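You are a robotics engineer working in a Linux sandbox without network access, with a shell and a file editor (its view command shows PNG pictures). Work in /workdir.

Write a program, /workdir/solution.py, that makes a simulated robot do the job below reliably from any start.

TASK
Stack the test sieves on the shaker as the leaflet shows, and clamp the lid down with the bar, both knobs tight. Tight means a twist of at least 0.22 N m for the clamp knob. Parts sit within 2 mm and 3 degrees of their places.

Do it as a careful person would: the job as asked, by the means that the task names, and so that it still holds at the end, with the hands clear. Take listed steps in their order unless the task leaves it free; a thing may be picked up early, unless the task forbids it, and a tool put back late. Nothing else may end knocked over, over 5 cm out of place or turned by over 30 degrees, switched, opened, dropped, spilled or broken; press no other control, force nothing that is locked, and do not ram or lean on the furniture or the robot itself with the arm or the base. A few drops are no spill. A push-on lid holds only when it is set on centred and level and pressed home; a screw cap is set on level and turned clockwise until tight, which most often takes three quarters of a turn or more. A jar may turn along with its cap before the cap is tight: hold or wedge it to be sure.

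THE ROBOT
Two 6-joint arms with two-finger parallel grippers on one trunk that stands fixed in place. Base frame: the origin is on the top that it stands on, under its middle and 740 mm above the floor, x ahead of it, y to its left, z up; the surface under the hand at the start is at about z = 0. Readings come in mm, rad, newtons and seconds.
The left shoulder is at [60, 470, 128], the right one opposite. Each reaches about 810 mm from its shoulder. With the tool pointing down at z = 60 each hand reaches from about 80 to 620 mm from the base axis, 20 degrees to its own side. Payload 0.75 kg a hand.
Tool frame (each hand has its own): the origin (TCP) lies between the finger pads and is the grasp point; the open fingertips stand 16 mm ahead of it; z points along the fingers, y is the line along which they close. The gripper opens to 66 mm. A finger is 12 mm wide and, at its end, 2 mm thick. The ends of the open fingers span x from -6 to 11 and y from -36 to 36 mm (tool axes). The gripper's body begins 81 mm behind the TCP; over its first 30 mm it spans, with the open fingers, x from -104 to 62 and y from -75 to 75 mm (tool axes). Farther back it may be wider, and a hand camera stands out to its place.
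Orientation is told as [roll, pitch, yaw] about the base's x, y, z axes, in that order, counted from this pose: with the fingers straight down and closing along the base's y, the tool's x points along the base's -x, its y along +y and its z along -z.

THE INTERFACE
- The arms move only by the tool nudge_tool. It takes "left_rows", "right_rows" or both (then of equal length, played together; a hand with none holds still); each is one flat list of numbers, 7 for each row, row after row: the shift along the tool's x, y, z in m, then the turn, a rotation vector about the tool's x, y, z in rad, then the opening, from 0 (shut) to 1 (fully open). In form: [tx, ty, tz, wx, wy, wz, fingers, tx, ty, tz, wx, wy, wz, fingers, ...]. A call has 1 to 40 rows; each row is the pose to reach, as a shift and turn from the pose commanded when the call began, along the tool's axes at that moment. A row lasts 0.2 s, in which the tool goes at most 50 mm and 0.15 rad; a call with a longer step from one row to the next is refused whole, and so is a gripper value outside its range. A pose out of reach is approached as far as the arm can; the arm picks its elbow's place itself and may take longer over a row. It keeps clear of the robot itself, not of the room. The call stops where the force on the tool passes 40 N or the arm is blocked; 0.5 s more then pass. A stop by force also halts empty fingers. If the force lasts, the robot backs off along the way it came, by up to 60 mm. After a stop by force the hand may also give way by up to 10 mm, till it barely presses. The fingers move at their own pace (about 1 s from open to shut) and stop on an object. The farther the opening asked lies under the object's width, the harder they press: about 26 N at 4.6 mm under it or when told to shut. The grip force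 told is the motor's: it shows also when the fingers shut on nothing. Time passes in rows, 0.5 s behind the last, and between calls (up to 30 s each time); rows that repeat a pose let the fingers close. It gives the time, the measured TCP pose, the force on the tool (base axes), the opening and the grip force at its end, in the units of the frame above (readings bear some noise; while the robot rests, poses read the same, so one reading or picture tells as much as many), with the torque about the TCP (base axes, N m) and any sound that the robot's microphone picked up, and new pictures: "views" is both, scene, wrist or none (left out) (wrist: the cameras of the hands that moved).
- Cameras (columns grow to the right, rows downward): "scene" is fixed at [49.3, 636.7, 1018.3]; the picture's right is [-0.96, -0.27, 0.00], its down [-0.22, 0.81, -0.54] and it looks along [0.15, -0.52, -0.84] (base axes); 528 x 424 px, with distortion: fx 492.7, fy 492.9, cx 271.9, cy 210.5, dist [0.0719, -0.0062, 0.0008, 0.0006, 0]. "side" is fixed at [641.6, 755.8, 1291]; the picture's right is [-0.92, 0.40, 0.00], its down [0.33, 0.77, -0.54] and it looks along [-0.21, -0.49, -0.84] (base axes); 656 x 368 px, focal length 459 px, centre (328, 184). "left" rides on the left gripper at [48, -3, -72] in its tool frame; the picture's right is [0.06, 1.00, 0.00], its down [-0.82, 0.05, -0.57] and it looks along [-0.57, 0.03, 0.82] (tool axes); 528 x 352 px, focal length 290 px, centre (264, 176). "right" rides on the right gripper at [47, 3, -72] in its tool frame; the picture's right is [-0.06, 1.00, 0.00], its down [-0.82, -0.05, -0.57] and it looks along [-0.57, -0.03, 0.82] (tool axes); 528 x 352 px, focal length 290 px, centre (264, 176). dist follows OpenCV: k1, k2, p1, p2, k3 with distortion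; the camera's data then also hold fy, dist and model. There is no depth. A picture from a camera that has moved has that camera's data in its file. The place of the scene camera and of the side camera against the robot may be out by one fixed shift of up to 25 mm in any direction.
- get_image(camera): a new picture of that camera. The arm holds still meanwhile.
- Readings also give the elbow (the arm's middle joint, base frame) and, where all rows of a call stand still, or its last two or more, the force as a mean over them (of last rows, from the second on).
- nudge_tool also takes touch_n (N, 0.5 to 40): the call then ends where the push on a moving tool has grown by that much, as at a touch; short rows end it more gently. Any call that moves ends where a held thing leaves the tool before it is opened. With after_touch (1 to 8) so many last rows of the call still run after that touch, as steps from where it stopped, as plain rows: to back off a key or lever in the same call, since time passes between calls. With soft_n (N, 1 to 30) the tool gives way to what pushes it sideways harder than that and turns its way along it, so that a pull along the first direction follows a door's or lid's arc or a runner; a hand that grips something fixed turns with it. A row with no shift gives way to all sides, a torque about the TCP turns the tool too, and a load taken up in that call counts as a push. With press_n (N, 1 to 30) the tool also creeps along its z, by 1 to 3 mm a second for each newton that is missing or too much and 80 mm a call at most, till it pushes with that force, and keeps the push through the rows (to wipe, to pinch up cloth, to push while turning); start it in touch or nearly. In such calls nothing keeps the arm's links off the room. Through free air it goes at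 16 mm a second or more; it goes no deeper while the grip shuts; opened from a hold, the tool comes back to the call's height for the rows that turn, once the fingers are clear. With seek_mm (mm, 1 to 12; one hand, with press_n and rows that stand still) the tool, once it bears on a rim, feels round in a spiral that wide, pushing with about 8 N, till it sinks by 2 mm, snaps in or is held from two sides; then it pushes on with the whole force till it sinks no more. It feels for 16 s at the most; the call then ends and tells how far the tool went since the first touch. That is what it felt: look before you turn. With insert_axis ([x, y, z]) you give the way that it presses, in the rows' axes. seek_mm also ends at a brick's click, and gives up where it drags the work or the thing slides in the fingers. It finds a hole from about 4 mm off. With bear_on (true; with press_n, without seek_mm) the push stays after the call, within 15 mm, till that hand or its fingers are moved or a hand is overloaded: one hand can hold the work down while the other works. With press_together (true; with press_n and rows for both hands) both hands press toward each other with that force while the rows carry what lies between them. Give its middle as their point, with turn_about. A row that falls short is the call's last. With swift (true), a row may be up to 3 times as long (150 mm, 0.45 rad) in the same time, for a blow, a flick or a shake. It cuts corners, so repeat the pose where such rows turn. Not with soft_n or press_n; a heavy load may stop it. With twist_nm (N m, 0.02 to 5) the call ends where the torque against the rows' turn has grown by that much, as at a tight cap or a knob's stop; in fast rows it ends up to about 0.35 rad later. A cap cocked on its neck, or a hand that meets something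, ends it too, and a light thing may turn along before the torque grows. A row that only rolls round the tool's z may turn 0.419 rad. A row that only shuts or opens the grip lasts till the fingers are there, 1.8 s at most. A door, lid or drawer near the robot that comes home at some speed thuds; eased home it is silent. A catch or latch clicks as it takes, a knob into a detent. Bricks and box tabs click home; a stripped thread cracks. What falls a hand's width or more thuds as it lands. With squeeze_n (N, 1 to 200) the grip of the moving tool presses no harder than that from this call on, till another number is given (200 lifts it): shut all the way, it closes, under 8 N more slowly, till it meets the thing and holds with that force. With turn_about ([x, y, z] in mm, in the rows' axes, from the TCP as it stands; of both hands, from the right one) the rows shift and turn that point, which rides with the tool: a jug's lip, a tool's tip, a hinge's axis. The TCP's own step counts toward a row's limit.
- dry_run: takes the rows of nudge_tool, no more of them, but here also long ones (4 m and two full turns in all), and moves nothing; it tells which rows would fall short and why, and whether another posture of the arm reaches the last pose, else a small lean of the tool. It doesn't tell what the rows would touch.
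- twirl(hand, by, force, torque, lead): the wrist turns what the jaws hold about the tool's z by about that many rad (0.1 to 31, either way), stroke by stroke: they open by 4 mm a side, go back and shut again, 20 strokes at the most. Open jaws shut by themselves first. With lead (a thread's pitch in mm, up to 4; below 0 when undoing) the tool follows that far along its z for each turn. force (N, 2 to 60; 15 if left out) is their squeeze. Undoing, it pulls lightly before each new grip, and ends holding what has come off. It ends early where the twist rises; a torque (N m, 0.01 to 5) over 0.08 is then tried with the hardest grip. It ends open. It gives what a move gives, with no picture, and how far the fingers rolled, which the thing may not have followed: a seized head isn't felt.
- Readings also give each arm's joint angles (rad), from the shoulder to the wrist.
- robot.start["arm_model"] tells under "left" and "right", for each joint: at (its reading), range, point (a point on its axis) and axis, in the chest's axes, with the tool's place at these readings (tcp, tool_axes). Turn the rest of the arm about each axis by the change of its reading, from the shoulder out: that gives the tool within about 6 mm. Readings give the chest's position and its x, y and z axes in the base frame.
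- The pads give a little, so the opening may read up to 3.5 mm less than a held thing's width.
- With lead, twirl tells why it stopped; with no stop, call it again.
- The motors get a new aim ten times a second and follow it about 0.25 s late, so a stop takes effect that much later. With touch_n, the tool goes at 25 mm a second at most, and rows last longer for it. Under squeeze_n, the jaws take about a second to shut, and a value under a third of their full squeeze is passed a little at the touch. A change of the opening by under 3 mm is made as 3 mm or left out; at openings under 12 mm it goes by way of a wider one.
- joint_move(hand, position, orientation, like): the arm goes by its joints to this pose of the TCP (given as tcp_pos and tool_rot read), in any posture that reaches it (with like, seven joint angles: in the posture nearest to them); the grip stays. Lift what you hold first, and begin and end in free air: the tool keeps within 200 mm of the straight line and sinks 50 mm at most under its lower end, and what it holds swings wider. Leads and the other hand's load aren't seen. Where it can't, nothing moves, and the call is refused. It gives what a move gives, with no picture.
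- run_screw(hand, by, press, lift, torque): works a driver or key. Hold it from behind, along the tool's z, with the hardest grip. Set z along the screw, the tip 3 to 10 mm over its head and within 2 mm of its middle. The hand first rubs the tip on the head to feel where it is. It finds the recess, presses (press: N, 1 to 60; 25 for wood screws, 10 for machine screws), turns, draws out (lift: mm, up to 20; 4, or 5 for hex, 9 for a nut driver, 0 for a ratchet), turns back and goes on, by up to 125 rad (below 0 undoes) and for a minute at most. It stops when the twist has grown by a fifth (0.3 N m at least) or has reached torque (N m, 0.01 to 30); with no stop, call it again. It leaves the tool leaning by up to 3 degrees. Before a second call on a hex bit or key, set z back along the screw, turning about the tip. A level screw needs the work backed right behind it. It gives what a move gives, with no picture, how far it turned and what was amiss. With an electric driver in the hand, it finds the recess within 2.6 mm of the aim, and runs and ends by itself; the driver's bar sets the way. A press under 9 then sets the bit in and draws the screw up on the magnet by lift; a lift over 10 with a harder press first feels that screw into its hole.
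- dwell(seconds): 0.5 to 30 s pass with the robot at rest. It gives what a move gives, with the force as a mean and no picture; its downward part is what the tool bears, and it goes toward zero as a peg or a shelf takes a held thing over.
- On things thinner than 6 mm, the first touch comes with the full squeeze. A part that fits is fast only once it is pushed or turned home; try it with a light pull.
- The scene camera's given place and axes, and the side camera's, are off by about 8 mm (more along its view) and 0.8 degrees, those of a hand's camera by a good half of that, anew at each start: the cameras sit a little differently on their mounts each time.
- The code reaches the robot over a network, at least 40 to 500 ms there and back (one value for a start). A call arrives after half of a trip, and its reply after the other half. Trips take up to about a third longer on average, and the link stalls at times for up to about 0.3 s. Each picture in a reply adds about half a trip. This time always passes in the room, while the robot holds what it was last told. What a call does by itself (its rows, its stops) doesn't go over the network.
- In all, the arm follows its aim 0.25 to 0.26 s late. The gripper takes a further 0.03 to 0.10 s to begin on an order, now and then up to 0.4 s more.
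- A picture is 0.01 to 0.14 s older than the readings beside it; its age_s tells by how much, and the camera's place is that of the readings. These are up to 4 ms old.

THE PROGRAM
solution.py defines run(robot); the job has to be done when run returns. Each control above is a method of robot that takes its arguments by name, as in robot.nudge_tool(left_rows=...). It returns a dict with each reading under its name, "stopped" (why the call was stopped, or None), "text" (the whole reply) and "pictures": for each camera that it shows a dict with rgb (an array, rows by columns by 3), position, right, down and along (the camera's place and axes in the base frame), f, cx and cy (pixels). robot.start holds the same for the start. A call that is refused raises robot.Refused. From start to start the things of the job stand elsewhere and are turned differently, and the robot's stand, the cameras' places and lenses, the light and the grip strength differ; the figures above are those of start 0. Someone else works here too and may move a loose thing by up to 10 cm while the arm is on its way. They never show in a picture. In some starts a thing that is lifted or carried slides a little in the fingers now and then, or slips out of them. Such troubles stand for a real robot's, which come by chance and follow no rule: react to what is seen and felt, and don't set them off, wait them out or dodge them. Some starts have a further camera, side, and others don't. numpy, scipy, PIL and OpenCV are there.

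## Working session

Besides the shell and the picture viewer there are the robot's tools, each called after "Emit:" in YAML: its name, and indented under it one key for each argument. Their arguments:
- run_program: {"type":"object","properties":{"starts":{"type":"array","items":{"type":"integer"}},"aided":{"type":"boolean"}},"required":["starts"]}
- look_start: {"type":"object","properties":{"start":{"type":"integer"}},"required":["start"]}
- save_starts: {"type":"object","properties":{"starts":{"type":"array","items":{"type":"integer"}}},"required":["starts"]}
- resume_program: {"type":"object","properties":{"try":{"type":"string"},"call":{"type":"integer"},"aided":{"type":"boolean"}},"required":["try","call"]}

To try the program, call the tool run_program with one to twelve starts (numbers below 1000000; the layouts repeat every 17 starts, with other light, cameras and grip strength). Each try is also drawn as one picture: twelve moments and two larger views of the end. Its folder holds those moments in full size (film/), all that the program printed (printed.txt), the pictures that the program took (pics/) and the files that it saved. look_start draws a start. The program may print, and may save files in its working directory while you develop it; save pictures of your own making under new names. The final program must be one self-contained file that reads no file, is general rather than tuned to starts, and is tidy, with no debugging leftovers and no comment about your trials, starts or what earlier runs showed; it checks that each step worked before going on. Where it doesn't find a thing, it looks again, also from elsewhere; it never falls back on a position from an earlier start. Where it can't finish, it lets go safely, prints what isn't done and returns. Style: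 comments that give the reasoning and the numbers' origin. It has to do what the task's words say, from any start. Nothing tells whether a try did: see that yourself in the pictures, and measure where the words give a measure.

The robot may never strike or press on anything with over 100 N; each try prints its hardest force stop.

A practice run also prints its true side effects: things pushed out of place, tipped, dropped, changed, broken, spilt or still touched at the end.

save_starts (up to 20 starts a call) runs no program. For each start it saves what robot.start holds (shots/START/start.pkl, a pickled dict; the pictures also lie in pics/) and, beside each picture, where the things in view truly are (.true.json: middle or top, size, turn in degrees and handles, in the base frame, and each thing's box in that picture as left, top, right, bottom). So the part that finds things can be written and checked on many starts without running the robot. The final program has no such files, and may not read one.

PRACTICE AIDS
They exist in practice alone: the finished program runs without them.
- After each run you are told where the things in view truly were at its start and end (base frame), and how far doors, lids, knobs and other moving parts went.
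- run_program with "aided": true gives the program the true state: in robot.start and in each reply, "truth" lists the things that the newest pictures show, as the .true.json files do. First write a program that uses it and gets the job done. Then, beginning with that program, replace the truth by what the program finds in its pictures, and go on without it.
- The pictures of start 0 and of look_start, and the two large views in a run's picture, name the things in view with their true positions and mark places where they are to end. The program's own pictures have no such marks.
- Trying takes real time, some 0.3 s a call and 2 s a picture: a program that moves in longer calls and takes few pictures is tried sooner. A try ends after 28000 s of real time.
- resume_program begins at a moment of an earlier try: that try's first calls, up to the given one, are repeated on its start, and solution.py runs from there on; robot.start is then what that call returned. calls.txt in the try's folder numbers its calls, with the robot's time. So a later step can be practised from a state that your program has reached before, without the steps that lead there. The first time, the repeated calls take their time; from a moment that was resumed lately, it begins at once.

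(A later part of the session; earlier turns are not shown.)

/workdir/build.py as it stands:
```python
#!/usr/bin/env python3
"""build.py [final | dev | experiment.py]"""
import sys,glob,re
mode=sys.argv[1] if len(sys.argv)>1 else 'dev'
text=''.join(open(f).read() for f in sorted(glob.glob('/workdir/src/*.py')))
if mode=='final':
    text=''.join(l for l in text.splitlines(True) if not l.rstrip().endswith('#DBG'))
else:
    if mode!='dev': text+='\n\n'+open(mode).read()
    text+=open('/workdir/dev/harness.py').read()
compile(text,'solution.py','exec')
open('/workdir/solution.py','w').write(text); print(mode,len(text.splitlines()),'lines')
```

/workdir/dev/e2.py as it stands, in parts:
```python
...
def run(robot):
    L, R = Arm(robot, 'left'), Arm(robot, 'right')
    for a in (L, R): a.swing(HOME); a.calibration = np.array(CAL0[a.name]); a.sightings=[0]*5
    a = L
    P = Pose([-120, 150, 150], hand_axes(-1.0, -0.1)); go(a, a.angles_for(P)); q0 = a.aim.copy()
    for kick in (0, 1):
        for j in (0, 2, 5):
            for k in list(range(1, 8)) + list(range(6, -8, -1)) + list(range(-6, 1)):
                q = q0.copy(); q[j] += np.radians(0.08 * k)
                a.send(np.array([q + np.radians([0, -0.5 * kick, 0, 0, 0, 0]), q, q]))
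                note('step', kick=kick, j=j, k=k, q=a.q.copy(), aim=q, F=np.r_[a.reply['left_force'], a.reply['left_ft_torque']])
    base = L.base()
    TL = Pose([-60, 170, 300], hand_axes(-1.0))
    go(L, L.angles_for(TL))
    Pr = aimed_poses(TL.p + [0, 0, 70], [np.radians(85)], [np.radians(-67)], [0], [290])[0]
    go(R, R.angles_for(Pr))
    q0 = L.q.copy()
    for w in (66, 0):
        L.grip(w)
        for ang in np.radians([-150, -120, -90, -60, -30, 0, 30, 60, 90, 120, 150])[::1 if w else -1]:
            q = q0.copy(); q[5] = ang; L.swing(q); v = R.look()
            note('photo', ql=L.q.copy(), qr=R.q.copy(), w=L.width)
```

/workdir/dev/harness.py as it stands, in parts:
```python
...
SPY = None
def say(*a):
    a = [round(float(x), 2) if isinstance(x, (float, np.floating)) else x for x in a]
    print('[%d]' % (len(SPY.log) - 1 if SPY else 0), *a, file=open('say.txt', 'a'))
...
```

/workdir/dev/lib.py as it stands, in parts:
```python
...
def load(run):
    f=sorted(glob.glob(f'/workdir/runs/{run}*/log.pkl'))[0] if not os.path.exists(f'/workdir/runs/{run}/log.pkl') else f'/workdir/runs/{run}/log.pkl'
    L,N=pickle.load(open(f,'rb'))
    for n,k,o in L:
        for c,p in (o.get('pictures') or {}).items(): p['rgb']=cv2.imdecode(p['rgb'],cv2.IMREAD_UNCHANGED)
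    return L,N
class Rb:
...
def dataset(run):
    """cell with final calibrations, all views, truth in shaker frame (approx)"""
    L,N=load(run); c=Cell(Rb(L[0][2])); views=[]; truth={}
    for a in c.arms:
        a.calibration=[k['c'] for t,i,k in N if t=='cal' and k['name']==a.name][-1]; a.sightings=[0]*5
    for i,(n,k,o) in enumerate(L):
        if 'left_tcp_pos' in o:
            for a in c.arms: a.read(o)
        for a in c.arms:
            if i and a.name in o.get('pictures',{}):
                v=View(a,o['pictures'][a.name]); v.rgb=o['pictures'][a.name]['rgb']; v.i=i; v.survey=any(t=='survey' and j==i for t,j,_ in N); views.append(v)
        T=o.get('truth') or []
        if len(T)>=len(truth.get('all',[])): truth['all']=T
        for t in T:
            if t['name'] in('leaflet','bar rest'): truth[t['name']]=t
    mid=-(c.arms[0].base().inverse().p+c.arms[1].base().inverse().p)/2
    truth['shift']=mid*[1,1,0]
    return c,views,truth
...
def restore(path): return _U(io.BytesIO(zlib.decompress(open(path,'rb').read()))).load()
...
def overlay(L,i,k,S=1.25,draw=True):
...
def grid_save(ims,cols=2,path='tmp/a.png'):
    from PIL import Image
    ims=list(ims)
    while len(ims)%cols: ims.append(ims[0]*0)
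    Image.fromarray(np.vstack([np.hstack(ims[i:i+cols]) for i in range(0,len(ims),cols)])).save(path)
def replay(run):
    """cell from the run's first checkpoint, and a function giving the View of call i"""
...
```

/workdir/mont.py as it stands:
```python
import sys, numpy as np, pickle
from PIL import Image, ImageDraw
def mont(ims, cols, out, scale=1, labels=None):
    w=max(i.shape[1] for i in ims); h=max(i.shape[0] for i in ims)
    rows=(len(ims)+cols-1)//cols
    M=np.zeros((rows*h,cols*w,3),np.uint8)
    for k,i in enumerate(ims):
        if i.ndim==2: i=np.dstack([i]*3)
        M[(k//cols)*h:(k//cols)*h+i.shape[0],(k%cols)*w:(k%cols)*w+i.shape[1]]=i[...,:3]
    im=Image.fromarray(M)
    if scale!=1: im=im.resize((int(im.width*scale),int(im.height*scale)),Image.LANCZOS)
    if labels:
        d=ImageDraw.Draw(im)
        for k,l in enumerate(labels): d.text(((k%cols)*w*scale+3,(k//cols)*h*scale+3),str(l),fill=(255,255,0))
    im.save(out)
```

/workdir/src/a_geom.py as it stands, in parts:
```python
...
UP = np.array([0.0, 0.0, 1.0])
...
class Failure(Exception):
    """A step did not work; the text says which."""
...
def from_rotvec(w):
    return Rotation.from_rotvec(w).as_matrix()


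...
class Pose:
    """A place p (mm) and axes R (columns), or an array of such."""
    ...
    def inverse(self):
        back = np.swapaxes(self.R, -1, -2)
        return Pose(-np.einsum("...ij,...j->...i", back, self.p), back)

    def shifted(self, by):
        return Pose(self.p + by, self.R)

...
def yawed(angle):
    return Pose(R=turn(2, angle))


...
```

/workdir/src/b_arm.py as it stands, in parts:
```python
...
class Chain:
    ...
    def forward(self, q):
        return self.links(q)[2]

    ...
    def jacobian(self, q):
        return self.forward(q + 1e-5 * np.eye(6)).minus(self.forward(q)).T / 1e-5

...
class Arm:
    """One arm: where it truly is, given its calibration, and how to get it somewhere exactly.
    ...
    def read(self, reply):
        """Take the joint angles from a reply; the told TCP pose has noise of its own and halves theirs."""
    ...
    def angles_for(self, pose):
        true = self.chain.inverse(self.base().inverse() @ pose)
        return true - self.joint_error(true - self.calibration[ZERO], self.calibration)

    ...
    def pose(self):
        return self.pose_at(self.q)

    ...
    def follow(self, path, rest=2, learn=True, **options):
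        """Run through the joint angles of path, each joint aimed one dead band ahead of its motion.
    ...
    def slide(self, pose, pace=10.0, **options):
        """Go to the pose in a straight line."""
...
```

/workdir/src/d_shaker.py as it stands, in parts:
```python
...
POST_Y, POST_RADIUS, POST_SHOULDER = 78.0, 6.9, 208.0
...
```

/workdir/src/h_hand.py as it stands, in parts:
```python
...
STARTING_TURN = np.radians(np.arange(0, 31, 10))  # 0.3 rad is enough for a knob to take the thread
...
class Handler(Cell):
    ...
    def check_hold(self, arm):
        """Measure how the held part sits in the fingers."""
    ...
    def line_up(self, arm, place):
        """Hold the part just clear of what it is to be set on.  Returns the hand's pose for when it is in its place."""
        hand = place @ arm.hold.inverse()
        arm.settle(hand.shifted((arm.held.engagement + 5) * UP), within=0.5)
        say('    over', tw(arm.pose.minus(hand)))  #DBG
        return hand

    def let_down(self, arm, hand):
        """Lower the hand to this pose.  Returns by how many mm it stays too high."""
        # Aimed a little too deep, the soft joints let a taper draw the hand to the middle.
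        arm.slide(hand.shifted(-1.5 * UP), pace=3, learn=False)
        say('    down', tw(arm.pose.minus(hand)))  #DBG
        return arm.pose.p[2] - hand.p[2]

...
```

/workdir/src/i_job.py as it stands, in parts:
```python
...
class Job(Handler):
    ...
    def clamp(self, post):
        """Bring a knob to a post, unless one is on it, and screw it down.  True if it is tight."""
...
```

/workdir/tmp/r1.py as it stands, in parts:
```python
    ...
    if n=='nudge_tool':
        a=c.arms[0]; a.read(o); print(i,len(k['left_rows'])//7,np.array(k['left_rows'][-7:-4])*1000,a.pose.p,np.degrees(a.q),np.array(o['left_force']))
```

```bash
cd /workdir; cat > tmp/q1.py <<'E'
exec(open('/workdir/dev/lib.py').read())
c,L,N,view=replay('032_start48')
job=restore('runs/032_start48/ckpt_475.z')
a=job.arms[0]
for i in list(range(449,490)):
    n,k,o=L[i]
    if 'left_tcp_pos' in o:
        a.read(o)
        print(i,n,len(k.get('left_rows',[]))//7,'q',a.q,'p',a.pose.p,'F',o['left_force'],'T',o['left_ft_torque'],'w',o['left_width'], np.array(k['left_rows'][:7])*1000 if i>486 else '')
print(L[489][2]['text'])
ims=[]
for t,i,k in N:
    if t=='fit' and i in (451,455,465,475): ims.append(overlay(L,i,k))
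grid_save(ims)
E
python tmp/q1.py
```

```text
449 nudge_tool 3 q [ 1.09  0.09  2.33  0.6   0.93 -2.21] p [-226.84  168.48   25.85] F [1.2, -0.1, -0.7] T [0.2, 0.28, -0.09] w 33.8 
450 nudge_tool 10 q [ 1.09 -0.03  2.28  0.54  1.07 -2.09] p [-226.82  167.55   71.05] F [1.8, -3.4, -3.3] T [-0.05, 0.04, 0.06] w 33.8 
452 nudge_tool 12 q [ 1.25  0.4   1.51  0.37  1.22 -1.47] p [-188.82  -11.53   98.84] F [1.2, -3.8, 1.4] T [0.32, 0.04, -0.12] w 33.8 
453 nudge_tool 21 q [ 1.17  0.51  0.71 -0.13  1.53 -0.04] p [-30.73 -49.25 283.67] F [0.1, -0.5, -1.6] T [-0.31, -0.09, -0.07] w 33.8 
454 nudge_tool 8 q [ 1.16  0.55  0.74 -0.21  1.37  0.23] p [ -0.41 -69.7  266.02] F [0.1, -0.1, 0.7] T [0.1, 0.15, 0.02] w 33.8 
456 nudge_tool 6 q [ 1.17  0.55  0.76 -0.21  1.35  0.24] p [ -0.77 -71.91 260.38] F [1.2, -3.0, 1.6] T [0.01, 0.06, -0.01] w 33.8 
457 nudge_tool 6 q [ 1.17  0.55  0.77 -0.2   1.35  0.24] p [ -2.43 -72.9  258.15] F [3.2, -9.1, 4.9] T [0.36, 0.23, 0.11] w 33.8 
458 nudge_tool 6 q [ 1.17  0.54  0.78 -0.2   1.33  0.24] p [ -2.05 -73.61 255.63] F [-1.0, 3.4, -3.7] T [-0.2, -0.06, -0.07] w 33.8 
459 nudge_tool 6 q [ 1.17  0.54  0.78 -0.2   1.32  0.24] p [ -2.55 -75.42 253.76] F [7.5, -16.2, 3.6] T [0.22, 0.2, 0.02] w 34.0 
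460 nudge_tool 6 q [ 1.17  0.54  0.78 -0.2   1.33  0.24] p [ -3.11 -74.19 255.55] F [8.5, -20.9, 9.8] T [0.28, 0.18, 0.02] w 34.0 
461 nudge_tool 6 q [ 1.17  0.54  0.77 -0.2   1.34  0.24] p [ -3.74 -73.31 261.22] F [-5.3, 14.3, -11.4] T [-0.32, -0.08, -0.1] w 33.8 
462 nudge_tool 9 q [ 1.17  0.52  0.83 -0.2   1.29  0.24] p [ -3.68 -73.89 254.92] F [-1.1, 1.2, -3.9] T [-0.37, -0.24, -0.01] w 33.8 
463 nudge_tool 10 q [ 1.06  0.53  0.81  0.12  1.31 -0.39] p [ -0.9  -71.79 255.51] F [-1.7, 2.6, -3.8] T [-0.32, -0.24, 0.04] w 33.8 
464 nudge_tool 8 q [ 1.06  0.53  0.78  0.12  1.34 -0.38] p [ -1.26 -70.52 263.94] F [-0.2, -1.1, -0.3] T [0.12, 0.0, 0.04] w 33.8 
466 nudge_tool 10 q [ 1.16  0.72  0.4  -0.17  1.61  0.19] p [ -3.22 -74.51 266.02] F [6.0, -13.1, 6.8] T [0.25, 0.1, 0.05] w 33.8 
467 nudge_tool 6 q [ 1.16  0.71  0.45 -0.17  1.59  0.2 ] p [ -2.79 -75.2  257.38] F [10.6, -22.9, 10.5] T [0.34, 0.18, 0.03] w 33.8 
468 nudge_tool 6 q [ 1.16  0.71  0.42 -0.17  1.61  0.2 ] p [ -3.22 -74.33 265.12] F [5.6, -12.8, 7.5] T [0.27, 0.18, 0.08] w 33.8 
469 nudge_tool 6 q [ 1.16  0.71  0.44 -0.17  1.6   0.2 ] p [ -3.05 -74.39 261.23] F [8.7, -18.6, 10.0] T [0.35, 0.21, 0.03] w 33.8 
470 nudge_tool 6 q [ 1.16  0.7   0.46 -0.17  1.59  0.2 ] p [ -3.37 -73.89 258.6 ] F [-2.6, 8.1, -8.5] T [-0.31, -0.14, -0.06] w 33.8 
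471 nudge_tool 6 q [ 1.16  0.71  0.42 -0.17  1.61  0.2 ] p [ -3.66 -73.39 266.49] F [3.7, -9.2, 6.2] T [0.33, 0.18, 0.04] w 33.8 
472 nudge_tool 10 q [ 1.16  0.66  0.56 -0.17  1.52  0.21] p [ -2.93 -74.37 255.38] F [-2.5, 6.6, -7.6] T [-0.14, -0.22, 0.0] w 33.8 
473 nudge_tool 10 q [ 1.07  0.67  0.53  0.07  1.55 -0.35] p [ -1.47 -71.94 257.02] F [-10.4, 18.6, -11.9] T [-0.31, -0.22, 0.05] w 33.8 
474 nudge_tool 8 q [ 1.07  0.68  0.46  0.08  1.58 -0.34] p [ -1.87 -70.85 271.51] F [5.2, -10.6, 8.2] T [0.33, 0.21, -0.14] w 33.8 
476 nudge_tool 7 q [ 1.15  0.63  0.5   0.05  1.58 -0.26] p [-41.51 -79.96 284.28] F [9.5, -23.7, 12.9] T [0.48, 0.1, 0.03] w 33.8 
477 nudge_tool 17 q [ 1.25  0.88  0.64  0.12  1.53 -1.34] p [-109.79 -115.12   98.83] F [-6.7, 22.1, -5.7] T [-0.29, 0.02, -0.01] w 33.8 
478 nudge_tool 14 q [ 1.23  1.06  0.49  0.19  1.8  -2.28] p [-119.19  -78.75   43.22] F [-7.6, 20.5, -5.2] T [-0.35, -0.22, 0.08] w 33.8 
479 nudge_tool 7 q [ 1.23  1.05  0.53  0.18  1.76 -2.29] p [-118.61  -79.92   34.35] F [-4.2, 8.8, -4.0] T [-0.43, -0.07, 0.03] w 33.8 
480 nudge_tool 6 q [ 1.23  1.04  0.53  0.18  1.76 -2.3 ] p [-118.79  -80.16   37.64] F [-1.4, 2.8, -2.3] T [0.0, -0.06, -0.02] w 33.8 
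481 nudge_tool 6 q [ 1.23  1.05  0.52  0.18  1.76 -2.3 ] p [-118.11  -80.98   39.93] F [-1.8, 7.0, -1.5] T [-0.23, -0.02, 0.02] w 33.8 
482 nudge_tool 6 q [ 1.23  1.04  0.53  0.18  1.76 -2.3 ] p [-118.95  -80.43   38.21] F [4.1, -11.4, -0.1] T [0.35, 0.24, -0.09] w 33.8 
483 nudge_tool 6 q [ 1.23  1.04  0.55  0.18  1.75 -2.3 ] p [-119.36  -79.42   34.96] F [2.9, -6.5, -1.1] T [0.39, 0.08, -0.03] w 33.8 
484 nudge_tool 6 q [ 1.23  1.04  0.53  0.18  1.76 -2.3 ] p [-119.31  -79.88   38.3 ] F [-4.1, 10.6, -3.6] T [0.16, -0.05, -0.03] w 33.8 
485 nudge_tool 9 q [ 1.23  1.04  0.55  0.18  1.74 -2.3 ] p [-119.04  -81.25   35.81] F [6.8, -21.6, 2.8] T [0.38, 0.01, -0.07] w 33.8 
486 nudge_tool 3 q [ 1.23  1.04  0.55  0.18  1.74 -2.3 ] p [-119.2   -80.87   34.66] F [3.5, -9.2, -0.6] T [0.09, -0.05, 0.04] w 55.9 
487 nudge_tool 13 q [ 1.23  1.1   0.23  0.19  1.95 -2.25] p [-117.83  -85.31   92.29] F [-2.4, 6.8, 1.3] T [-0.36, -0.2, 0.07] w 55.9 [  1.25   4.74 -11.77 -25.65  21.8    3.86 848.48]
489 nudge_tool 7 q [ 1.23  1.09  0.23  0.19  1.95 -2.25] p [-118.26  -86.43  100.24] F [-2.0, 5.6, -0.1] T [-0.43, -0.14, 0.01] w 55.9 [ -7.5    5.16 -29.42 -40.69  44.77  17.39 848.48]
time_s: 1312.1
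left_tcp_pos: [212.0, -69.0, 95.6]
left_tool_rot: [0.028, -0.216, 2.74]
left_force: [-2.0, 5.6, -0.1]
left_ft_torque: [-0.43, -0.14, 0.01]
left_width: 55.9
left_grasp_force: 0.1
left_joint angles: [1.232, 1.087, 0.0, 0.229, 0.19, 1.946, -2.248]
left_elbow: [156.8, 193.0, 214.9]
left hand out of reach, approached as far as the arm can: row 1 (row 1: the arm is stretched; short by 22.0 mm and 0.035 rad)
right_tcp_pos: [296.2, -471.6, 330.1]
right_tool_rot: [0.014, 0.021, -1.496]
right_force: [0.3, 0.1, -0.4]
right_ft_torque: [0.02, 0.05, -0.01]
right_width: 50.4
right_grasp_force: 0.0
right_joint angles: [-0.026, -0.356, 0.0, 1.588, 0.024, 1.899, 1.477]
right_elbow: [11.2, -469.0, 430.1]
left joints allow a turn about the tool's z of: [0.698, -5.236]
chest position: [0.1, 0.0, 128.1]
chest axes: [[1.0, 0.0, 0.0], [0.0, 1.0, 0.0], [0.0, 0.0, 1.0]]
```

View /workdir/tmp/a.png

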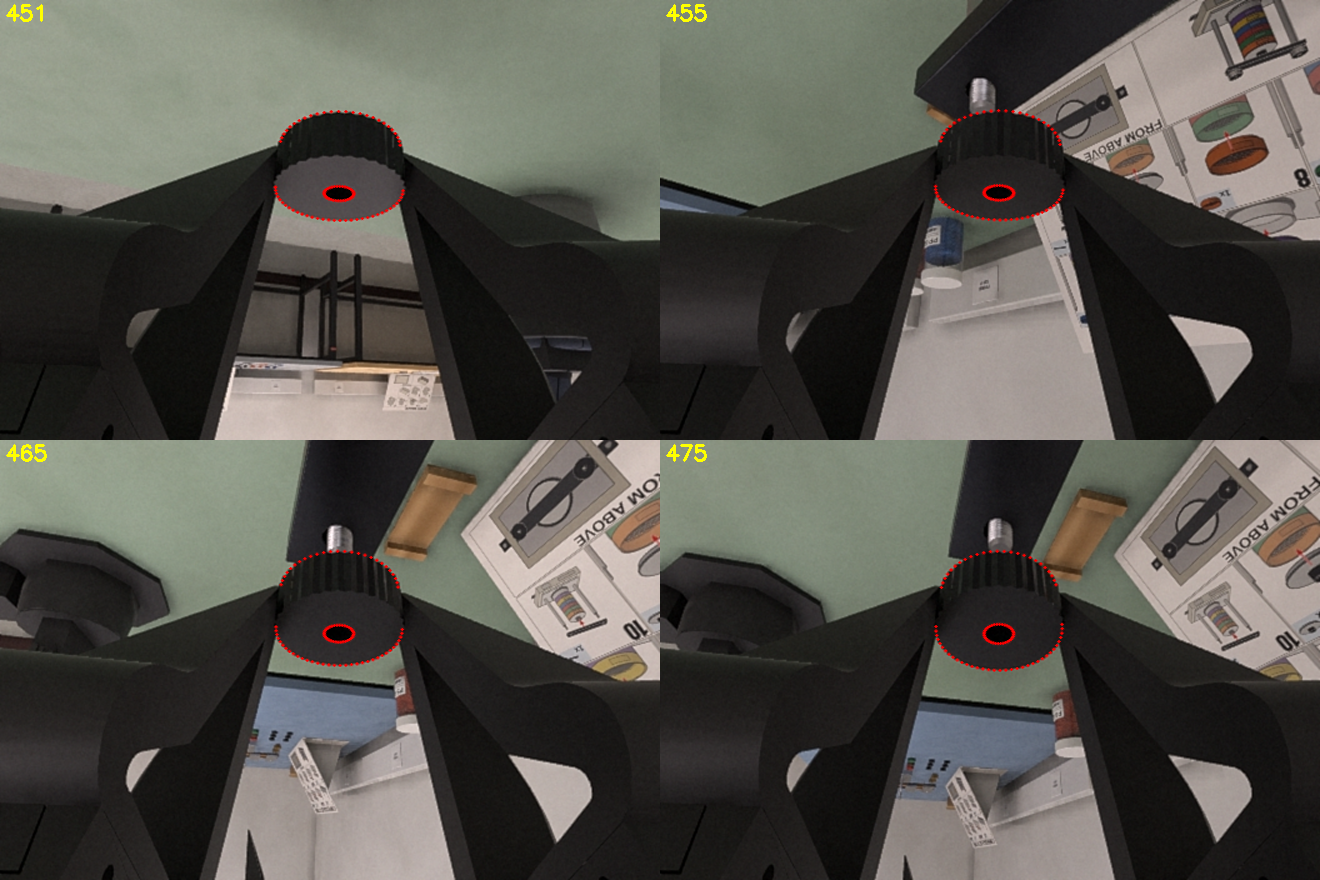

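```bash
cd /workdir; cat > tmp/q2.py <<'E'
exec(open('/workdir/dev/lib.py').read())
np.set_printoptions(precision=2,suppress=True,linewidth=220)
L,N=load('032_start48')
job=restore('runs/032_start48/ckpt_475.z')
a=job.arms[0]
print('crank',a.chain.crank,'droop',np.degrees(a.droop),'band',np.degrees(a.band))
# rebuild the aims backwards from the checkpoint's aim
aim=a.aim.copy(); aims={}
for i in range(474,440,-1):
    n,k,o=L[i]
    if n!='nudge_tool' or 'left_rows' not in k: continue
    r=np.array(k['left_rows']).reshape(-1,7)
    P=Pose(r[:,:3]*1000,from_rotvec(r[:,3:6]))
    start=a.chain.forward(aim)@P[-1].inverse()
    aims[i]=a.chain.inverse(start@P)
    aim=a.chain.inverse(start)
for i in sorted(aims):
    a.read(L[i][2])
    print(i,'q',np.degrees(a.q),'push',np.degrees(aims[i][-2]-a.q),'rest',np.degrees(aims[i][-1]-a.q),'z',round(a.pose.p[2],1))
E
python tmp/q2.py
```

```text
crank 0.1958738295633028 droop [-0.08 -1.99  2.29  0.91 -1.42 -0.78] band [0.16 0.85 0.17 0.13 0.06 0.13]
441 q [  63.01   -4.42  128.44   29.71   63.73 -116.96] push [-0.61 -0.77  0.53 -0.05  0.84 -1.67] rest [-0.68  0.13  0.16 -0.18  1.03 -1.55] z 92.3
443 q [  62.77    1.47  131.98   32.36   56.85 -122.88] push [-0.8   0.68  0.57 -0.14  0.91 -1.59] rest [-0.73 -0.16  0.16 -0.22  0.97 -1.46] z 48.3
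444 q [  62.78    1.42  132.     32.33   56.87 -122.91] push [-1.02 -0.42  0.54 -0.33  1.22 -1.42] rest [-0.89 -0.13  0.2  -0.28  1.16 -1.43] z 48.5
445 q [  62.63    1.41  132.03   32.12   57.13 -122.5 ] push [-1.08 -0.17  0.52 -0.21  1.23 -1.8 ] rest [-0.89 -0.13  0.22 -0.14  1.1  -1.82] z 48.4
447 q [  62.63    4.95  133.52   34.58   53.21 -126.3 ] push [-0.93  0.78  0.6  -0.35  0.92 -1.87] rest [-0.84 -0.05  0.17 -0.42  1.09 -1.75] z 25.8
448 q [  62.52    4.93  133.51   34.18   53.59 -126.58] push [-0.85  0.32  0.19 -0.16  0.87 -1.62] rest [-0.76 -0.    0.17 -0.12  0.77 -1.53] z 25.8
449 q [  62.57    4.92  133.48   34.16   53.51 -126.35] push [-0.81  0.01  0.21 -0.11  0.85 -1.76] rest [-0.81  0.01  0.21 -0.11  0.85 -1.76] z 25.9
450 q [  62.56   -1.71  130.4    30.73   61.29 -119.92] push [-0.76 -0.95 -0.21 -0.46  1.14 -1.14] rest [-0.77 -0.11  0.23 -0.42  0.99 -1.26] z 71.0
452 q [ 71.6   23.2   86.37  21.24  69.85 -84.48] push [ 0.    0.2   0.42  0.51  0.3  -1.26] rest [-0.21 -0.65  0.84  0.58  0.14 -1.38] z 98.8
453 q [66.98 28.98 40.89 -7.29 87.45 -2.4 ] push [-0.25 -0.48  1.4   0.75 -0.93 -0.78] rest [-0.02 -1.24  1.73  0.79 -0.99 -0.91] z 283.7
454 q [ 66.61  31.32  42.3  -11.95  78.6   13.4 ] push [-0.1  -0.05  1.16  0.72 -0.73 -0.89] rest [-0.04 -0.67  0.99  0.76 -0.67 -1.02] z 266.0
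456 q [ 66.77  31.3   43.49 -12.09  77.39  13.8 ] push [ 0.05 -1.72  2.05  1.11 -1.37 -1.04] rest [-0.1  -1.09  1.86  1.07 -1.19 -1.17] z 260.4
457 q [ 66.78  31.28  43.88 -11.57  77.12  13.61] push [ 0.03 -1.93  2.16  0.9  -1.52 -1.  ] rest [-0.06 -1.24  1.84  0.78 -1.32 -0.98] z 258.1
458 q [ 66.78  31.22  44.52 -11.61  76.46  13.69] push [ 0.07 -2.08  1.82  0.86 -1.16 -0.89] rest [-0.02 -1.33  1.41  0.84 -0.97 -0.99] z 255.6
459 q [ 66.91  31.23  44.97 -11.68  75.76  14.01] push [-0.02 -2.27  0.71  0.99 -0.39 -1.21] rest [-0.11 -1.47  0.92  0.94 -0.3  -1.27] z 253.8
460 q [ 66.93  31.15  44.69 -11.7   76.3   14.01] push [-0.15 -2.37  0.59  1.11 -0.4  -1.49] rest [-0.13 -1.53  0.97  1.01 -0.59 -1.37] z 255.6
461 q [ 66.92  30.96  43.99 -11.58  76.89  13.6 ] push [-0.17 -2.32  1.14  1.08 -1.09 -1.17] rest [-0.14 -1.44  1.57  0.97 -1.16 -1.04] z 261.2
462 q [ 66.93  29.78  47.47 -11.69  73.87  13.98] push [-0.19 -1.91  1.62  1.   -0.79 -0.93] rest [-0.16 -1.01  1.26  1.01 -0.6  -1.03] z 254.9
463 q [ 60.53  30.3   46.5    6.98  75.06 -22.27] push [-0.16  0.15  0.52  0.82 -0.24 -1.42] rest [ 0.   -0.75  0.89  0.69 -0.43 -1.32] z 255.5
464 q [ 60.52  30.42  44.68   6.86  76.59 -21.86] push [-0.11 -0.03  0.38  0.93 -0.41 -1.13] rest [-0.11 -0.92  0.74  0.98 -0.6  -1.23] z 263.9
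466 q [66.39 41.08 23.09 -9.8  92.47 11.03] push [ 0.05 -1.27  3.35  0.8  -1.69 -0.43] rest [-0.11 -2.17  3.72  0.93 -1.88 -0.53] z 266.0
467 q [66.38 40.52 25.79 -9.8  91.   11.62] push [-0.1  -2.69  1.67  0.92 -0.89 -0.75] rest [-0.1  -1.91  1.47  0.92 -0.83 -0.88] z 257.4
468 q [66.38 40.7  23.99 -9.79 91.98 11.56] push [-0.08 -2.98  2.98  0.9  -1.58 -0.78] rest [-0.1  -2.17  3.15  0.91 -1.64 -0.8 ] z 265.1
469 q [66.37 40.54 25.01 -9.81 91.52 11.59] push [-0.07 -3.03  2.77  0.91 -1.46 -0.74] rest [-0.08 -2.16  2.6   0.92 -1.4  -0.8 ] z 261.2
470 q [66.37 40.1  26.3  -9.79 90.98 11.6 ] push [-0.05 -2.72  1.74  0.9  -0.94 -0.74] rest [-0.07 -1.81  1.49  0.9  -0.9  -0.78] z 258.6
471 q [66.39 40.44 24.19 -9.81 92.05 11.55] push [-0.06 -1.2   3.1   0.9  -1.72 -0.69] rest [-0.08 -2.07  3.28  0.92 -1.8  -0.72] z 266.5
472 q [66.26 37.61 31.82 -9.51 87.   12.  ] push [ 0.06 -2.38  2.17  0.6  -0.81 -0.6 ] rest [ 0.05 -1.53  1.99  0.6  -0.75 -0.73] z 255.4
473 q [ 61.4   38.29  30.21   4.2   88.58 -20.06] push [-0.23 -0.44  1.72  0.98 -0.98 -1.33] rest [-0.07 -1.29  1.89  0.85 -1.04 -1.2 ] z 257.0
474 q [ 61.31  38.81  26.58   4.41  90.55 -19.46] push [ 0.01  0.23  0.78  0.7  -0.28 -0.82] rest [ 0.01 -0.62  0.96  0.7  -0.34 -0.95] z 271.5
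```

```bash
cd /workdir; grep -l joint_move dev/* tmp/*.py tmp/*/* 2>/dev/null | head; grep -l joint_move runs/*/calls.txt | head; cat dev/e10.py; cat > tmp/q3.py <<'E'
exec(open('/workdir/dev/lib.py').read())
import sys
run,ck,side,lo=sys.argv[1],int(sys.argv[2]),sys.argv[3],int(sys.argv[4])
L,N=load(run)
job=restore(glob.glob(f'runs/{run}*/ckpt_{ck}.z')[0])
a=job.arms[side=='right']
aim=a.aim.copy(); aims={}
for i in range(ck,lo,-1):
    n,k,o=L[i]
    if n!='nudge_tool' or side+'_rows' not in k: continue
    if o['stopped']: print('stop at',i); a.read(o); print(np.degrees(a.q), np.degrees(aim-a.q)); print(o['text']); break
    r=np.array(k[side+'_rows']).reshape(-1,7)
    P=Pose(r[:,:3]*1000,from_rotvec(r[:,3:6]))
    start=a.chain.forward(aim)@P[-1].inverse()
    aims[i]=a.chain.inverse(start@P)
    aim=a.chain.inverse(start)
for i in sorted(aims):
    a.read(L[i][2])
    print(i,len(aims[i]),'q',np.degrees(a.q),'rest',np.degrees(aims[i][-1]-a.q),'w',L[i][2][side+'_width'])
E
python tmp/q3.py 032_start48 475 left 410 | head -60
```

```text
def run(robot):
    job = restore('/workdir/runs/027_start32/ckpt_319.z'); JOB.append(job)
    for a in job.arms: a.read(robot.start); a.shunned = []
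    for p in job.parts: p.cramped = False; p.last_seen = None
    job.bar.cramped = True; g = job.bar.grasps(); job.bar.grasps = lambda: g[7:]
    job.mount(job.bar, Pose([0, 0, POST_SHOULDER]))
stop at 418
[ 55.43  22.    57.11  -3.81 101.11  92.7 ] [-0. -0.  0. -0. -0. -0.]
time_s: 1157.1
left_tcp_pos: [332.6, 97.5, 241.3]
left_tool_rot: [0.0, -0.066, 0.663]
left_force: [2.3, -5.0, 3.8]
left_ft_torque: [0.42, 0.13, -0.16]
left_width: 34.4
left_grasp_force: 9.2
left_joint angles: [0.967, 0.384, 0.0, 0.997, -0.066, 1.765, 1.618]
left_elbow: [154.9, 332.1, 384.0]
right_tcp_pos: [296.2, -471.6, 330.1]
right_tool_rot: [0.014, 0.021, -1.496]
right_force: [0.0, -0.9, 0.2]
right_ft_torque: [0.01, 0.0, -0.04]
right_width: 50.4
right_grasp_force: 0.1
right_joint angles: [-0.026, -0.356, 0.0, 1.588, 0.024, 1.899, 1.478]
right_elbow: [11.2, -469.0, 430.1]
left joints allow a turn about the tool's z of: [4.538, -1.396]
chest position: [0.1, 0.0, 128.1]
chest axes: [[1.0, 0.0, 0.0], [0.0, 1.0, 0.0], [0.0, 0.0, 1.0]]
stopped in row 9 (left hand): the torque grew by the amount asked; the commanded pose is now the measured one
419 3 q [ 55.41  22.01  57.11  -3.75 101.12  93.55] rest [ 0.02 -0.01  0.   -0.06 -0.01 -0.85] w 56.2
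420 11 q [ 55.41  21.99  57.11  -3.71 101.28 148.7 ] rest [ 0.03 -0.55 -0.07 -0.01 -0.05 -0.99] w 56.2
421 6 q [ 55.41  21.98  57.1   -3.9  101.11 148.8 ] rest [ 0.03 -0.51 -0.09  0.19  0.1  -1.48] w 56.2
422 6 q [ 55.41  22.    57.03  -3.77 101.33 148.43] rest [ 0.05 -0.5  -0.05  0.14 -0.07 -1.55] w 56.2
423 3 q [ 55.4   21.95  57.06  -3.74 101.21 148.41] rest [ 0.05 -0.46 -0.08  0.1   0.05 -1.53] w 34.0
424 3 q [ 55.39  21.99  57.03  -3.7  101.23 146.63] rest [ 0.08 -0.48 -0.04  0.08 -0.   -2.42] w 34.0
426 3 q [ 55.4   22.02  56.92  -3.73 101.3  144.39] rest [ 0.07 -0.51  0.07  0.11 -0.07 -2.57] w 34.0
428 3 q [ 55.4   22.05  56.9   -3.73 101.4  142.1 ] rest [ 0.07 -0.54  0.09  0.12 -0.18 -2.67] w 34.0
430 3 q [ 55.4   22.11  56.8   -3.73 101.41 139.81] rest [ 0.07 -0.61  0.19  0.12 -0.19 -2.76] w 34.0
432 3 q [ 55.38  22.04  56.93  -3.66 101.32 137.91] rest [ 0.09 -0.53  0.06  0.04 -0.09 -3.26] w 34.0
434 3 q [ 55.4   21.99  56.99  -3.74 101.26 135.63] rest [ 0.06 -0.48 -0.    0.12 -0.03 -3.36] w 34.0
436 3 q [ 55.4   21.98  57.    -3.81 101.18 133.79] rest [ 0.06 -0.47 -0.01  0.19  0.04 -1.52] w 56.0
437 10 q [ 55.45  23.21  49.28  -3.7  107.2  133.94] rest [-0.01 -0.01 -0.07 -0.02 -0.06 -1.28] w 56.0
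438 3 q [ 55.45  23.22  49.22  -3.63 107.22 134.01] rest [-0.01 -0.02 -0.01 -0.08 -0.07 -1.35] w 56.0
439 9 q [ 57.94  12.5   56.31  -1.22 111.19 118.12] rest [-0.4  -0.1  -0.17  0.22  0.21 -1.79] w 56.0
440 28 q [ 61.41   1.09 105.05  19.4   79.07 -40.2 ] rest [-0.49 -0.9   0.36  0.29  0.63 -1.9 ] w 56.0
441 17 q [  63.01   -4.42  128.44   29.71   63.73 -116.96] rest [-0.68  0.13  0.16 -0.18  1.03 -1.55] w 56.0
443 10 q [  62.77    1.47  131.98   32.36   56.85 -122.88] rest [-0.73 -0.16  0.16 -0.22  0.97 -1.46] w 56.0
444 6 q [  62.78    1.42  132.     32.33   56.87 -122.91] rest [-0.89 -0.13  0.2  -0.28  1.16 -1.43] w 56.0
445 6 q [  62.63    1.41  132.03   32.12   57.13 -122.5 ] rest [-0.89 -0.13  0.22 -0.14  1.1  -1.82] w 56.0
447 8 q [  62.63    4.95  133.52   34.58   53.21 -126.3 ] rest [-0.84 -0.05  0.17 -0.42  1.09 -1.75] w 56.0
448 6 q [  62.52    4.93  133.51   34.18   53.59 -126.58] rest [-0.76 -0.    0.17 -0.12  0.77 -1.53] w 56.0
449 3 q [  62.57    4.92  133.48   34.16   53.51 -126.35] rest [-0.81  0.01  0.21 -0.11  0.85 -1.76] w 33.8
450 10 q [  62.56   -1.71  130.4    30.73   61.29 -119.92] rest [-0.77 -0.11  0.23 -0.42  0.99 -1.26] w 33.8
452 12 q [ 71.6   23.2   86.37  21.24  69.85 -84.48] rest [-0.21 -0.65  0.84  0.58  0.14 -1.38] w 33.8
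453 21 q [66.98 28.98 40.89 -7.29 87.45 -2.4 ] rest [-0.02 -1.24  1.73  0.79 -0.99 -0.91] w 33.8
454 8 q [ 66.61  31.32  42.3  -11.95  78.6   13.4 ] rest [-0.04 -0.67  0.99  0.76 -0.67 -1.02] w 33.8
456 6 q [ 66.77  31.3   43.49 -12.09  77.39  13.8 ] rest [-0.1  -1.09  1.86  1.07 -1.19 -1.17] w 33.8
457 6 q [ 66.78  31.28  43.88 -11.57  77.12  13.61] rest [-0.06 -1.24  1.84  0.78 -1.32 -0.98] w 33.8
458 6 q [ 66.78  31.22  44.52 -11.61  76.46  13.69] rest [-0.02 -1.33  1.41  0.84 -0.97 -0.99] w 33.8
459 6 q [ 66.91  31.23  44.97 -11.68  75.76  14.01] rest [-0.11 -1.47  0.92  0.94 -0.3  -1.27] w 34.0
460 6 q [ 66.93  31.15  44.69 -11.7   76.3   14.01] rest [-0.13 -1.53  0.97  1.01 -0.59 -1.37] w 34.0
461 6 q [ 66.92  30.96  43.99 -11.58  76.89  13.6 ] rest [-0.14 -1.44  1.57  0.97 -1.16 -1.04] w 33.8
462 9 q [ 66.93  29.78  47.47 -11.69  73.87  13.98] rest [-0.16 -1.01  1.26  1.01 -0.6  -1.03] w 33.8
463 10 q [ 60.53  30.3   46.5    6.98  75.06 -22.27] rest [ 0.   -0.75  0.89  0.69 -0.43 -1.32] w 33.8
464 8 q [ 60.52  30.42  44.68   6.86  76.59 -21.86] rest [-0.11 -0.92  0.74  0.98 -0.6  -1.23] w 33.8
466 10 q [66.39 41.08 23.09 -9.8  92.47 11.03] rest [-0.11 -2.17  3.72  0.93 -1.88 -0.53] w 33.8
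```

```bash
cd /workdir; cat > tmp/q4.py <<'E'
exec(open('/workdir/dev/lib.py').read())
import sys
for d in sorted(glob.glob('runs/032_*'))[:4]:
    cks=sorted(glob.glob(d+'/ckpt_*.z'),key=lambda s:int(s.split('_')[-1][:-2]))
    print(d)
    for f in cks[1::2]:
        j=restore(f); print('  ',f.split('_')[-1],np.degrees(j.arms[0].droop),np.degrees(j.arms[1].droop))
E
python tmp/q4.py; grep -h " over \[" runs/032_*/say.txt | awk '{print}' | python -c "
import sys,re,numpy as np
A=np.array([[float(x) for x in re.findall(r'-?\d+\.?\d*',l.split('over')[1])] for l in sys.stdin]); print(len(A)); print(np.percentile(np.abs(A[:,:2]).max(1),[50,90,97,100]))"
```

```text
runs/032_start46
   111.z [-0.09 -0.93  0.34  0.36 -0.28 -0.13] [-0.07 -0.84  0.09  0.35 -0.19 -0.1 ]
   160.z [-0.07 -0.73 -0.04  0.38  0.   -0.16] [-0.14 -0.58 -0.17  0.24 -0.   -0.17]
   209.z [-0.01 -0.95 -0.08  0.33 -0.08 -0.04] [-0.16 -0.78  0.11  0.24 -0.19 -0.01]
   263.z [-0.2  -0.87  0.11  0.8  -0.23 -0.35] [ 0.21 -0.39 -0.09 -0.21  0.1   0.32]
   315.z [-0.12 -0.49  0.01  0.46 -0.04 -0.28] [-0.04 -0.96 -0.62  0.12  0.24  0.1 ]
   429.z [ 0.02 -0.47  0.06 -0.06  0.02 -0.58] [ 0.35 -0.51 -0.5  -0.22  0.19  0.3 ]
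   555.z [ 0.4  -0.61  0.4   0.11 -0.26 -0.39] [-0.02 -0.36 -0.2   0.13  0.13  1.05]
runs/032_start47
   129.z [ 0.1  -0.59 -0.   -0.08 -0.06  0.22] [ 0.56 -0.45  0.09 -0.4  -0.14  0.54]
   180.z [ 0.61 -0.05 -0.24 -0.43  0.13  0.52] [ 0.1  -1.56  1.11  0.3  -1.05 -0.11]
   231.z [ 0.11 -0.12 -0.28 -0.02  0.11  0.04] [ 0.43 -1.1   0.65 -0.15 -0.39  0.33]
   286.z [ 0.19  0.05 -0.48 -0.1   0.3   0.4 ] [ 0.43 -1.1   0.65 -0.15 -0.39  0.33]
   361.z [ 0.13 -0.49 -0.26 -0.02  0.05 -0.08] [ 0.53 -0.27 -0.11 -0.38  0.06  0.48]
   469.z [-0.03 -0.41 -0.03  0.03 -0.02 -0.5 ] [ 0.53 -0.27 -0.11 -0.38  0.06  0.48]
   603.z [-0.12 -0.4   0.14  0.1  -0.09 -0.87] [ 0.53 -0.27 -0.11 -0.38  0.06  0.48]
runs/032_start48
   105.z [ 0.81  0.17 -0.25 -0.67 -0.02  0.77] [-0.02 -0.76  0.2   0.18 -0.27 -0.13]
   162.z [ 0.29 -0.08 -0.43 -0.33  0.18  0.29] [-0.15 -0.65  0.08  0.19 -0.26 -0.28]
   221.z [ 0.36 -0.01 -0.39 -0.35  0.09  0.3 ] [-0.14 -0.7  -0.04  0.17 -0.13  0.03]
   280.z [ 0.03 -0.36 -0.4   0.17  0.08 -0.03] [ 0.37 -0.29 -0.   -0.17 -0.16  0.5 ]
   334.z [ 0.5   0.18 -0.76 -0.42  0.39  0.39] [-0.04 -1.02  0.1   0.3  -0.19 -0.04]
   437.z [ 0.01 -0.32 -0.06  0.05 -0.03 -1.18] [ 0.42 -0.56  0.08 -0.16 -0.13  0.41]
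runs/032_start49
   106.z [ 0.77  0.   -0.16 -0.67 -0.07  0.44] [ 0.03 -0.43 -0.23  0.18  0.11 -0.09]
   155.z [ 0.43 -0.36 -0.18 -0.27  0.1   0.46] [-0.08 -0.47 -0.02  0.07 -0.08 -0.1 ]
   213.z [ 0.34 -0.16 -0.31 -0.29  0.11  0.28] [-0.06 -0.85 -0.01 -0.12  0.02  0.13]
   259.z [ 0.06 -0.34 -0.31  0.03  0.07  0.15] [ 0.3  -0.46 -0.07 -0.43  0.01  0.46]
   306.z [ 0.75  0.14 -0.38 -0.66  0.2   0.64] [ 0.07 -0.67 -0.13 -0.15 -0.08  0.19]
   437.z [-0.09 -0.19 -0.45 -0.05  0.27 -0.59] [ 0.53 -0.23 -0.17 -0.58  0.1   0.52]
   569.z [ 0.31  0.21 -0.61 -0.16  0.35 -0.3 ] [-0.06 -0.43 -0.07  0.16  0.02  0.85]
77
[0.34  0.642 0.98  3.55 ]
```

```bash
cd /workdir; cat > tmp/q5.py <<'E'
exec(open('/workdir/dev/lib.py').read())
def series(run,side):
    L,N=pickle.load(open(glob.glob(f'runs/{run}*/log.pkl')[0],'rb'))
    a=Arm(Rb(L[0][2]),side); aim=a.q.copy(); out=[]; q0=a.q.copy()
    for i,(n,k,o) in enumerate(L):
        if n!='nudge_tool' or side+'_rows' not in k: continue
        r=np.array(k[side+'_rows']).reshape(-1,7)
        aim=a.chain.inverse(a.chain.forward(aim)@Pose(r[-1,:3]*1000,from_rotvec(r[-1,3:6])))
        a.read(o)
        if o['stopped'] or any('out of reach' in x for x in o) or np.isnan(aim).any(): break
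        if len(r)>4 and len(r)<40: out.append((i,aim.copy(),a.q.copy()))
    return a,q0,out
def H(a,q):
    p=a.chain.forward(q).p-a.chain.shoulder; lever=np.eye(6); lever[:3,3:]=np.cross(p,np.eye(3))
    return np.linalg.solve(a.chain.jacobian(q),lever)
W=1/np.radians([0.1,0.5,0.2,0.1,0.1,0.1])
for run in ['032_start46','032_start47','032_start48','032_start49','032_start50','032_start54']:
  for side in ('left','right'):
    a,q0,S=series(run,side)
    A=np.vstack([np.c_[H(a,q),np.eye(6)[:,[1,2,4]]]*W[:,None] for _,_,q in S]); b=np.concatenate([(m-q)*W for _,m,q in S])
    x=least_squares(lambda x:A@x-b,np.zeros(9),loss='soft_l1').x
    res=((b-A@x).reshape(-1,6)/W)
    raw=np.array([m-q for _,m,q in S])
    print(run[-2:],side,len(S),'raw sd',np.degrees(raw.std(0)),'res',np.degrees(1.48*np.median(np.abs(res),0)),'droop',np.degrees(x[6:]),'start',np.degrees(H(a,q0)@x[:6]))
E
python tmp/q5.py
```

```text
46 left 152 raw sd [0.17 0.53 0.51 0.26 0.26 0.28] res [0.07 0.36 0.2  0.13 0.18 0.21] droop [-1.19 -0.28  0.01] start [-0.04  0.37  0.45  0.05 -0.09 -0.08]
46 right 151 raw sd [0.25 0.51 0.47 0.33 0.35 0.3 ] res [0.08 0.4  0.34 0.14 0.25 0.18] droop [-1.15 -0.59  0.17] start [-0.01  0.65  0.47 -0.04 -0.13 -0.04]
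47 left 226 raw sd [0.28 0.47 0.3  0.36 0.22 0.38] res [0.1  0.32 0.16 0.13 0.14 0.18] droop [-0.9  -0.36  0.  ] start [0.02 0.89 0.11 0.09 0.08 0.02]
47 right 63 raw sd [0.4  0.78 0.71 0.44 0.42 0.37] res [0.12 0.65 0.27 0.15 0.21 0.14] droop [-1.13 -0.03 -0.24] start [-0.01  1.   -0.19  0.1   0.26  0.01]
48 left 160 raw sd [0.38 0.38 0.31 0.4  0.26 0.42] res [0.07 0.41 0.24 0.11 0.17 0.17] droop [-1.05 -0.36  0.  ] start [ 0.01  1.1  -0.09  0.02  0.19  0.  ]
48 right 115 raw sd [0.32 0.48 0.29 0.37 0.2  0.32] res [0.12 0.42 0.26 0.15 0.18 0.17] droop [-1.12 -0.27 -0.07] start [ 0.03  0.75  0.23 -0.    0.    0.  ]
49 left 159 raw sd [0.33 0.42 0.31 0.36 0.25 0.33] res [0.09 0.38 0.3  0.13 0.21 0.15] droop [-1.24 -0.3   0.01] start [ 0.04  1.09 -0.06 -0.02  0.13  0.01]
49 right 161 raw sd [0.36 0.47 0.31 0.34 0.21 0.36] res [0.11 0.4  0.28 0.12 0.16 0.18] droop [-1.18 -0.33  0.05] start [ 0.04  0.88  0.38  0.03 -0.05 -0.  ]
50 left 232 raw sd [0.17 0.46 0.39 0.31 0.24 0.29] res [0.1  0.31 0.24 0.11 0.19 0.19] droop [-1.06 -0.39  0.06] start [-0.13  0.52  0.43  0.11 -0.09 -0.05]
50 right 67 raw sd [0.16 0.64 0.35 0.23 0.22 0.3 ] res [0.15 0.61 0.29 0.14 0.17 0.26] droop [-1.15 -0.23 -0.12] start [-0.13  0.36  0.26  0.15  0.02 -0.09]
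54 left 244 raw sd [0.25 0.45 0.26 0.34 0.22 0.33] res [0.07 0.36 0.17 0.13 0.16 0.18] droop [-1.05 -0.32 -0.03] start [0.05 0.82 0.15 0.01 0.07 0.01]
54 right 62 raw sd [0.2  0.53 0.38 0.26 0.27 0.19] res [0.09 0.33 0.21 0.11 0.14 0.19] droop [-0.92 -0.42  0.02] start [-0.02  0.26  0.38  0.02  0.03 -0.04]
```

```bash
cd /workdir; cat > tmp/q6.py <<'E'
exec(open('/workdir/tmp/q5.py').read().split("W=1/")[0])
D=[]
for d in sorted(glob.glob('runs/032_*')+glob.glob('runs/028_start4[14]')+glob.glob('runs/027_*')[:4]):
    for side in ('left','right'):
        try: a,q0,S=series(os.path.basename(d),side)
        except Exception as e: print(d,e); continue
        D.append((q0,H(a,q0),[(m-q,H(a,q),a.chain.jacobian(q),q) for _,m,q in S]))
pickle.dump(D,open('tmp/q6.pkl','wb'))
E
python tmp/q6.py; cat > tmp/q7.py <<'E'
import pickle,numpy as np
np.set_printoptions(precision=2,suppress=True,linewidth=220)
D=pickle.load(open('/workdir/tmp/q6.pkl','rb')); r=np.radians
def sim(start,nom,g,gain=0.4,twist=0,kf=None):
    out=[]
    for q0,H0,S in D:
        E=-np.linalg.solve(H0,r(start)); droop=r(nom).copy(); lastq=q0
        if kf is not None: Hi=np.linalg.inv(H0); P=Hi@np.diag(r([.1,.4,.3,.1,.1,.1])**2)@Hi.T
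        for i,(z,H,J,q) in enumerate(S):
            miss=z+H@E-droop
            out.append(np.r_[np.abs(q-lastq)[:5].max(),q[2],(J@miss)[:3],np.degrees(miss)]); lastq=q
            droop=droop+gain*np.clip(miss,-.02,.02)
            if kf is None: leak=np.array(g)*(droop-r(nom))
            else:
                K=P@H.T@np.linalg.inv(H@P@H.T+kf*np.diag(r([.1,.45,.25,.13,.18,.18])**2)); leak=H@K@(droop-r(nom)); P=P-K@H@P
            E=E-np.linalg.solve(H,leak); droop=droop-leak
    o=np.array(out); L=o[:,0]>0.15; F=L&(o[:,1]<1.0)
    f=lambda m:np.r_[np.sqrt((o[m,2:4]**2).sum(1).mean()),np.sqrt((o[m,4]**2).mean())]
    return 'long',f(L),'far',f(F),'short',f(~L),'joints far',np.sqrt((o[F,5:]**2).mean(0)),'long',np.sqrt((o[L,5:]**2).mean(0))
z=np.zeros(6); s=np.array([0,.75,.22,0,0,0]); n=np.array([0,-1.1,-.33,0,0,0])
print('now   ',*sim(z,np.array([0,-.6,0,0,0,0]),0))
print('init  ',*sim(s,n,0))
for g in (0.03,0.1,0.2): print('leak',g,*sim(s,n,g))
for g in ([.2,.03,.05,.2,.2,.2],[.3,0,0,.3,.3,.3],[.1,0,0,.1,.1,.1]): print('leak',g,*sim(s,n,g))
for k in (1,3): print('kf',k,*sim(s,n,0,kf=k))
E
python tmp/q7.py
```

```text
now    long [2.31 3.43] far [2.26 4.61] short [1.17 2.96] joints far [0.21 0.68 0.83 0.3  0.46 0.31] long [0.43 0.58 0.51 0.44 0.33 0.42]
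init   long [2.03 3.57] far [2.06 4.9 ] short [1.1  2.98] joints far [0.13 0.71 0.81 0.2  0.45 0.23] long [0.17 0.58 0.49 0.21 0.3  0.26]
leak 0.03 long [2.02 3.54] far [2.04 4.87] short [1.1  2.97] joints far [0.12 0.7  0.79 0.19 0.44 0.23] long [0.16 0.57 0.48 0.2  0.29 0.24]
leak 0.1 long [2.02 3.52] far [2.04 4.86] short [1.11 2.97] joints far [0.12 0.73 0.88 0.19 0.48 0.23] long [0.18 0.58 0.52 0.22 0.31 0.25]
leak 0.2 long [2.02 3.5 ] far [2.03 4.84] short [1.11 2.97] joints far [0.13 0.75 0.94 0.2  0.51 0.23] long [0.2  0.58 0.55 0.24 0.32 0.27]
leak [0.2, 0.03, 0.05, 0.2, 0.2, 0.2] long [2.03 3.55] far [2.04 4.87] short [1.1  2.97] joints far [0.12 0.72 0.85 0.18 0.47 0.23] long [0.16 0.58 0.51 0.2  0.31 0.24]
leak [0.3, 0, 0, 0.3, 0.3, 0.3] long [2.06 3.57] far [2.06 4.86] short [1.1  2.97] joints far [0.12 0.71 0.84 0.18 0.47 0.23] long [0.16 0.59 0.52 0.2  0.31 0.25]
leak [0.1, 0, 0, 0.1, 0.1, 0.1] long [2.07 3.54] far [2.06 4.86] short [1.1  2.97] joints far [0.13 0.69 0.75 0.19 0.43 0.23] long [0.16 0.58 0.47 0.19 0.29 0.25]
kf 1 long [2.01 3.57] far [2.04 4.87] short [1.1  2.98] joints far [0.12 0.73 0.85 0.18 0.47 0.22] long [0.15 0.58 0.51 0.19 0.3  0.24]
kf 3 long [2.02 3.57] far [2.04 4.88] short [1.1  2.98] joints far [0.12 0.73 0.85 0.18 0.47 0.22] long [0.15 0.58 0.51 0.19 0.3  0.24]
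```

```bash
cd /workdir; cat > dev/e11.py <<'E'
def swing_of(job, arm, tag):
    keep = arm.hold
    say(tag, 'at', (arm.pose @ arm.hold).p, 'q', np.degrees(arm.q)); job.check_hold(arm)
    T = [t for t in SPY.log[-1][2].get('truth', []) if 'knob' in t['name']]
    say('     truth', T); arm.hold = keep
def start_on_stud(self, arm, place):
    for aside in np.zeros((2, 3)):
        self.check_hold(arm)
        hand = self.line_up(arm, place.shifted(aside)); swing_of(self, arm, 'lined')
        self.let_down(arm, hand.shifted(-1.5 * UP)); swing_of(self, arm, 'down')
        hands = place.shifted(aside - 3 * UP) @ yawed(-STARTING_TURN) @ arm.hold.inverse()
        arm.follow(arm.angles_for(hands), learn=False); swing_of(self, arm, 'turned')
        down = arm.pose
        arm.slide(down.shifted(7 * UP), pace=3, learn=False); swing_of(self, arm, 'pulled')
        say('   pulled', aside, (down @ arm.hold).p - place.p, 'rise', arm.pose.p[2] - down.p[2])
        if arm.pose.p[2] < down.p[2] + 3: break
    raise Failure('end')
def run(robot):
    job = restore('/workdir/runs/032_start48/ckpt_437.z'); JOB.append(job)
    for a in job.arms: a.read(robot.start)
    Job.start_on_stud = start_on_stud
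    job.clamp(-POST_Y)
E
./build.py dev/e11.py; grep -n "checkpoint" runs/032_start48/say.txt | tail -4
```

```text
dev/e11.py 2116 lines
492:[334] checkpoint lay the bar over the lid 334
510:[359] checkpoint knob on 359
522:[437] checkpoint screw the left knob down 437
546:[475] checkpoint failure 475
```

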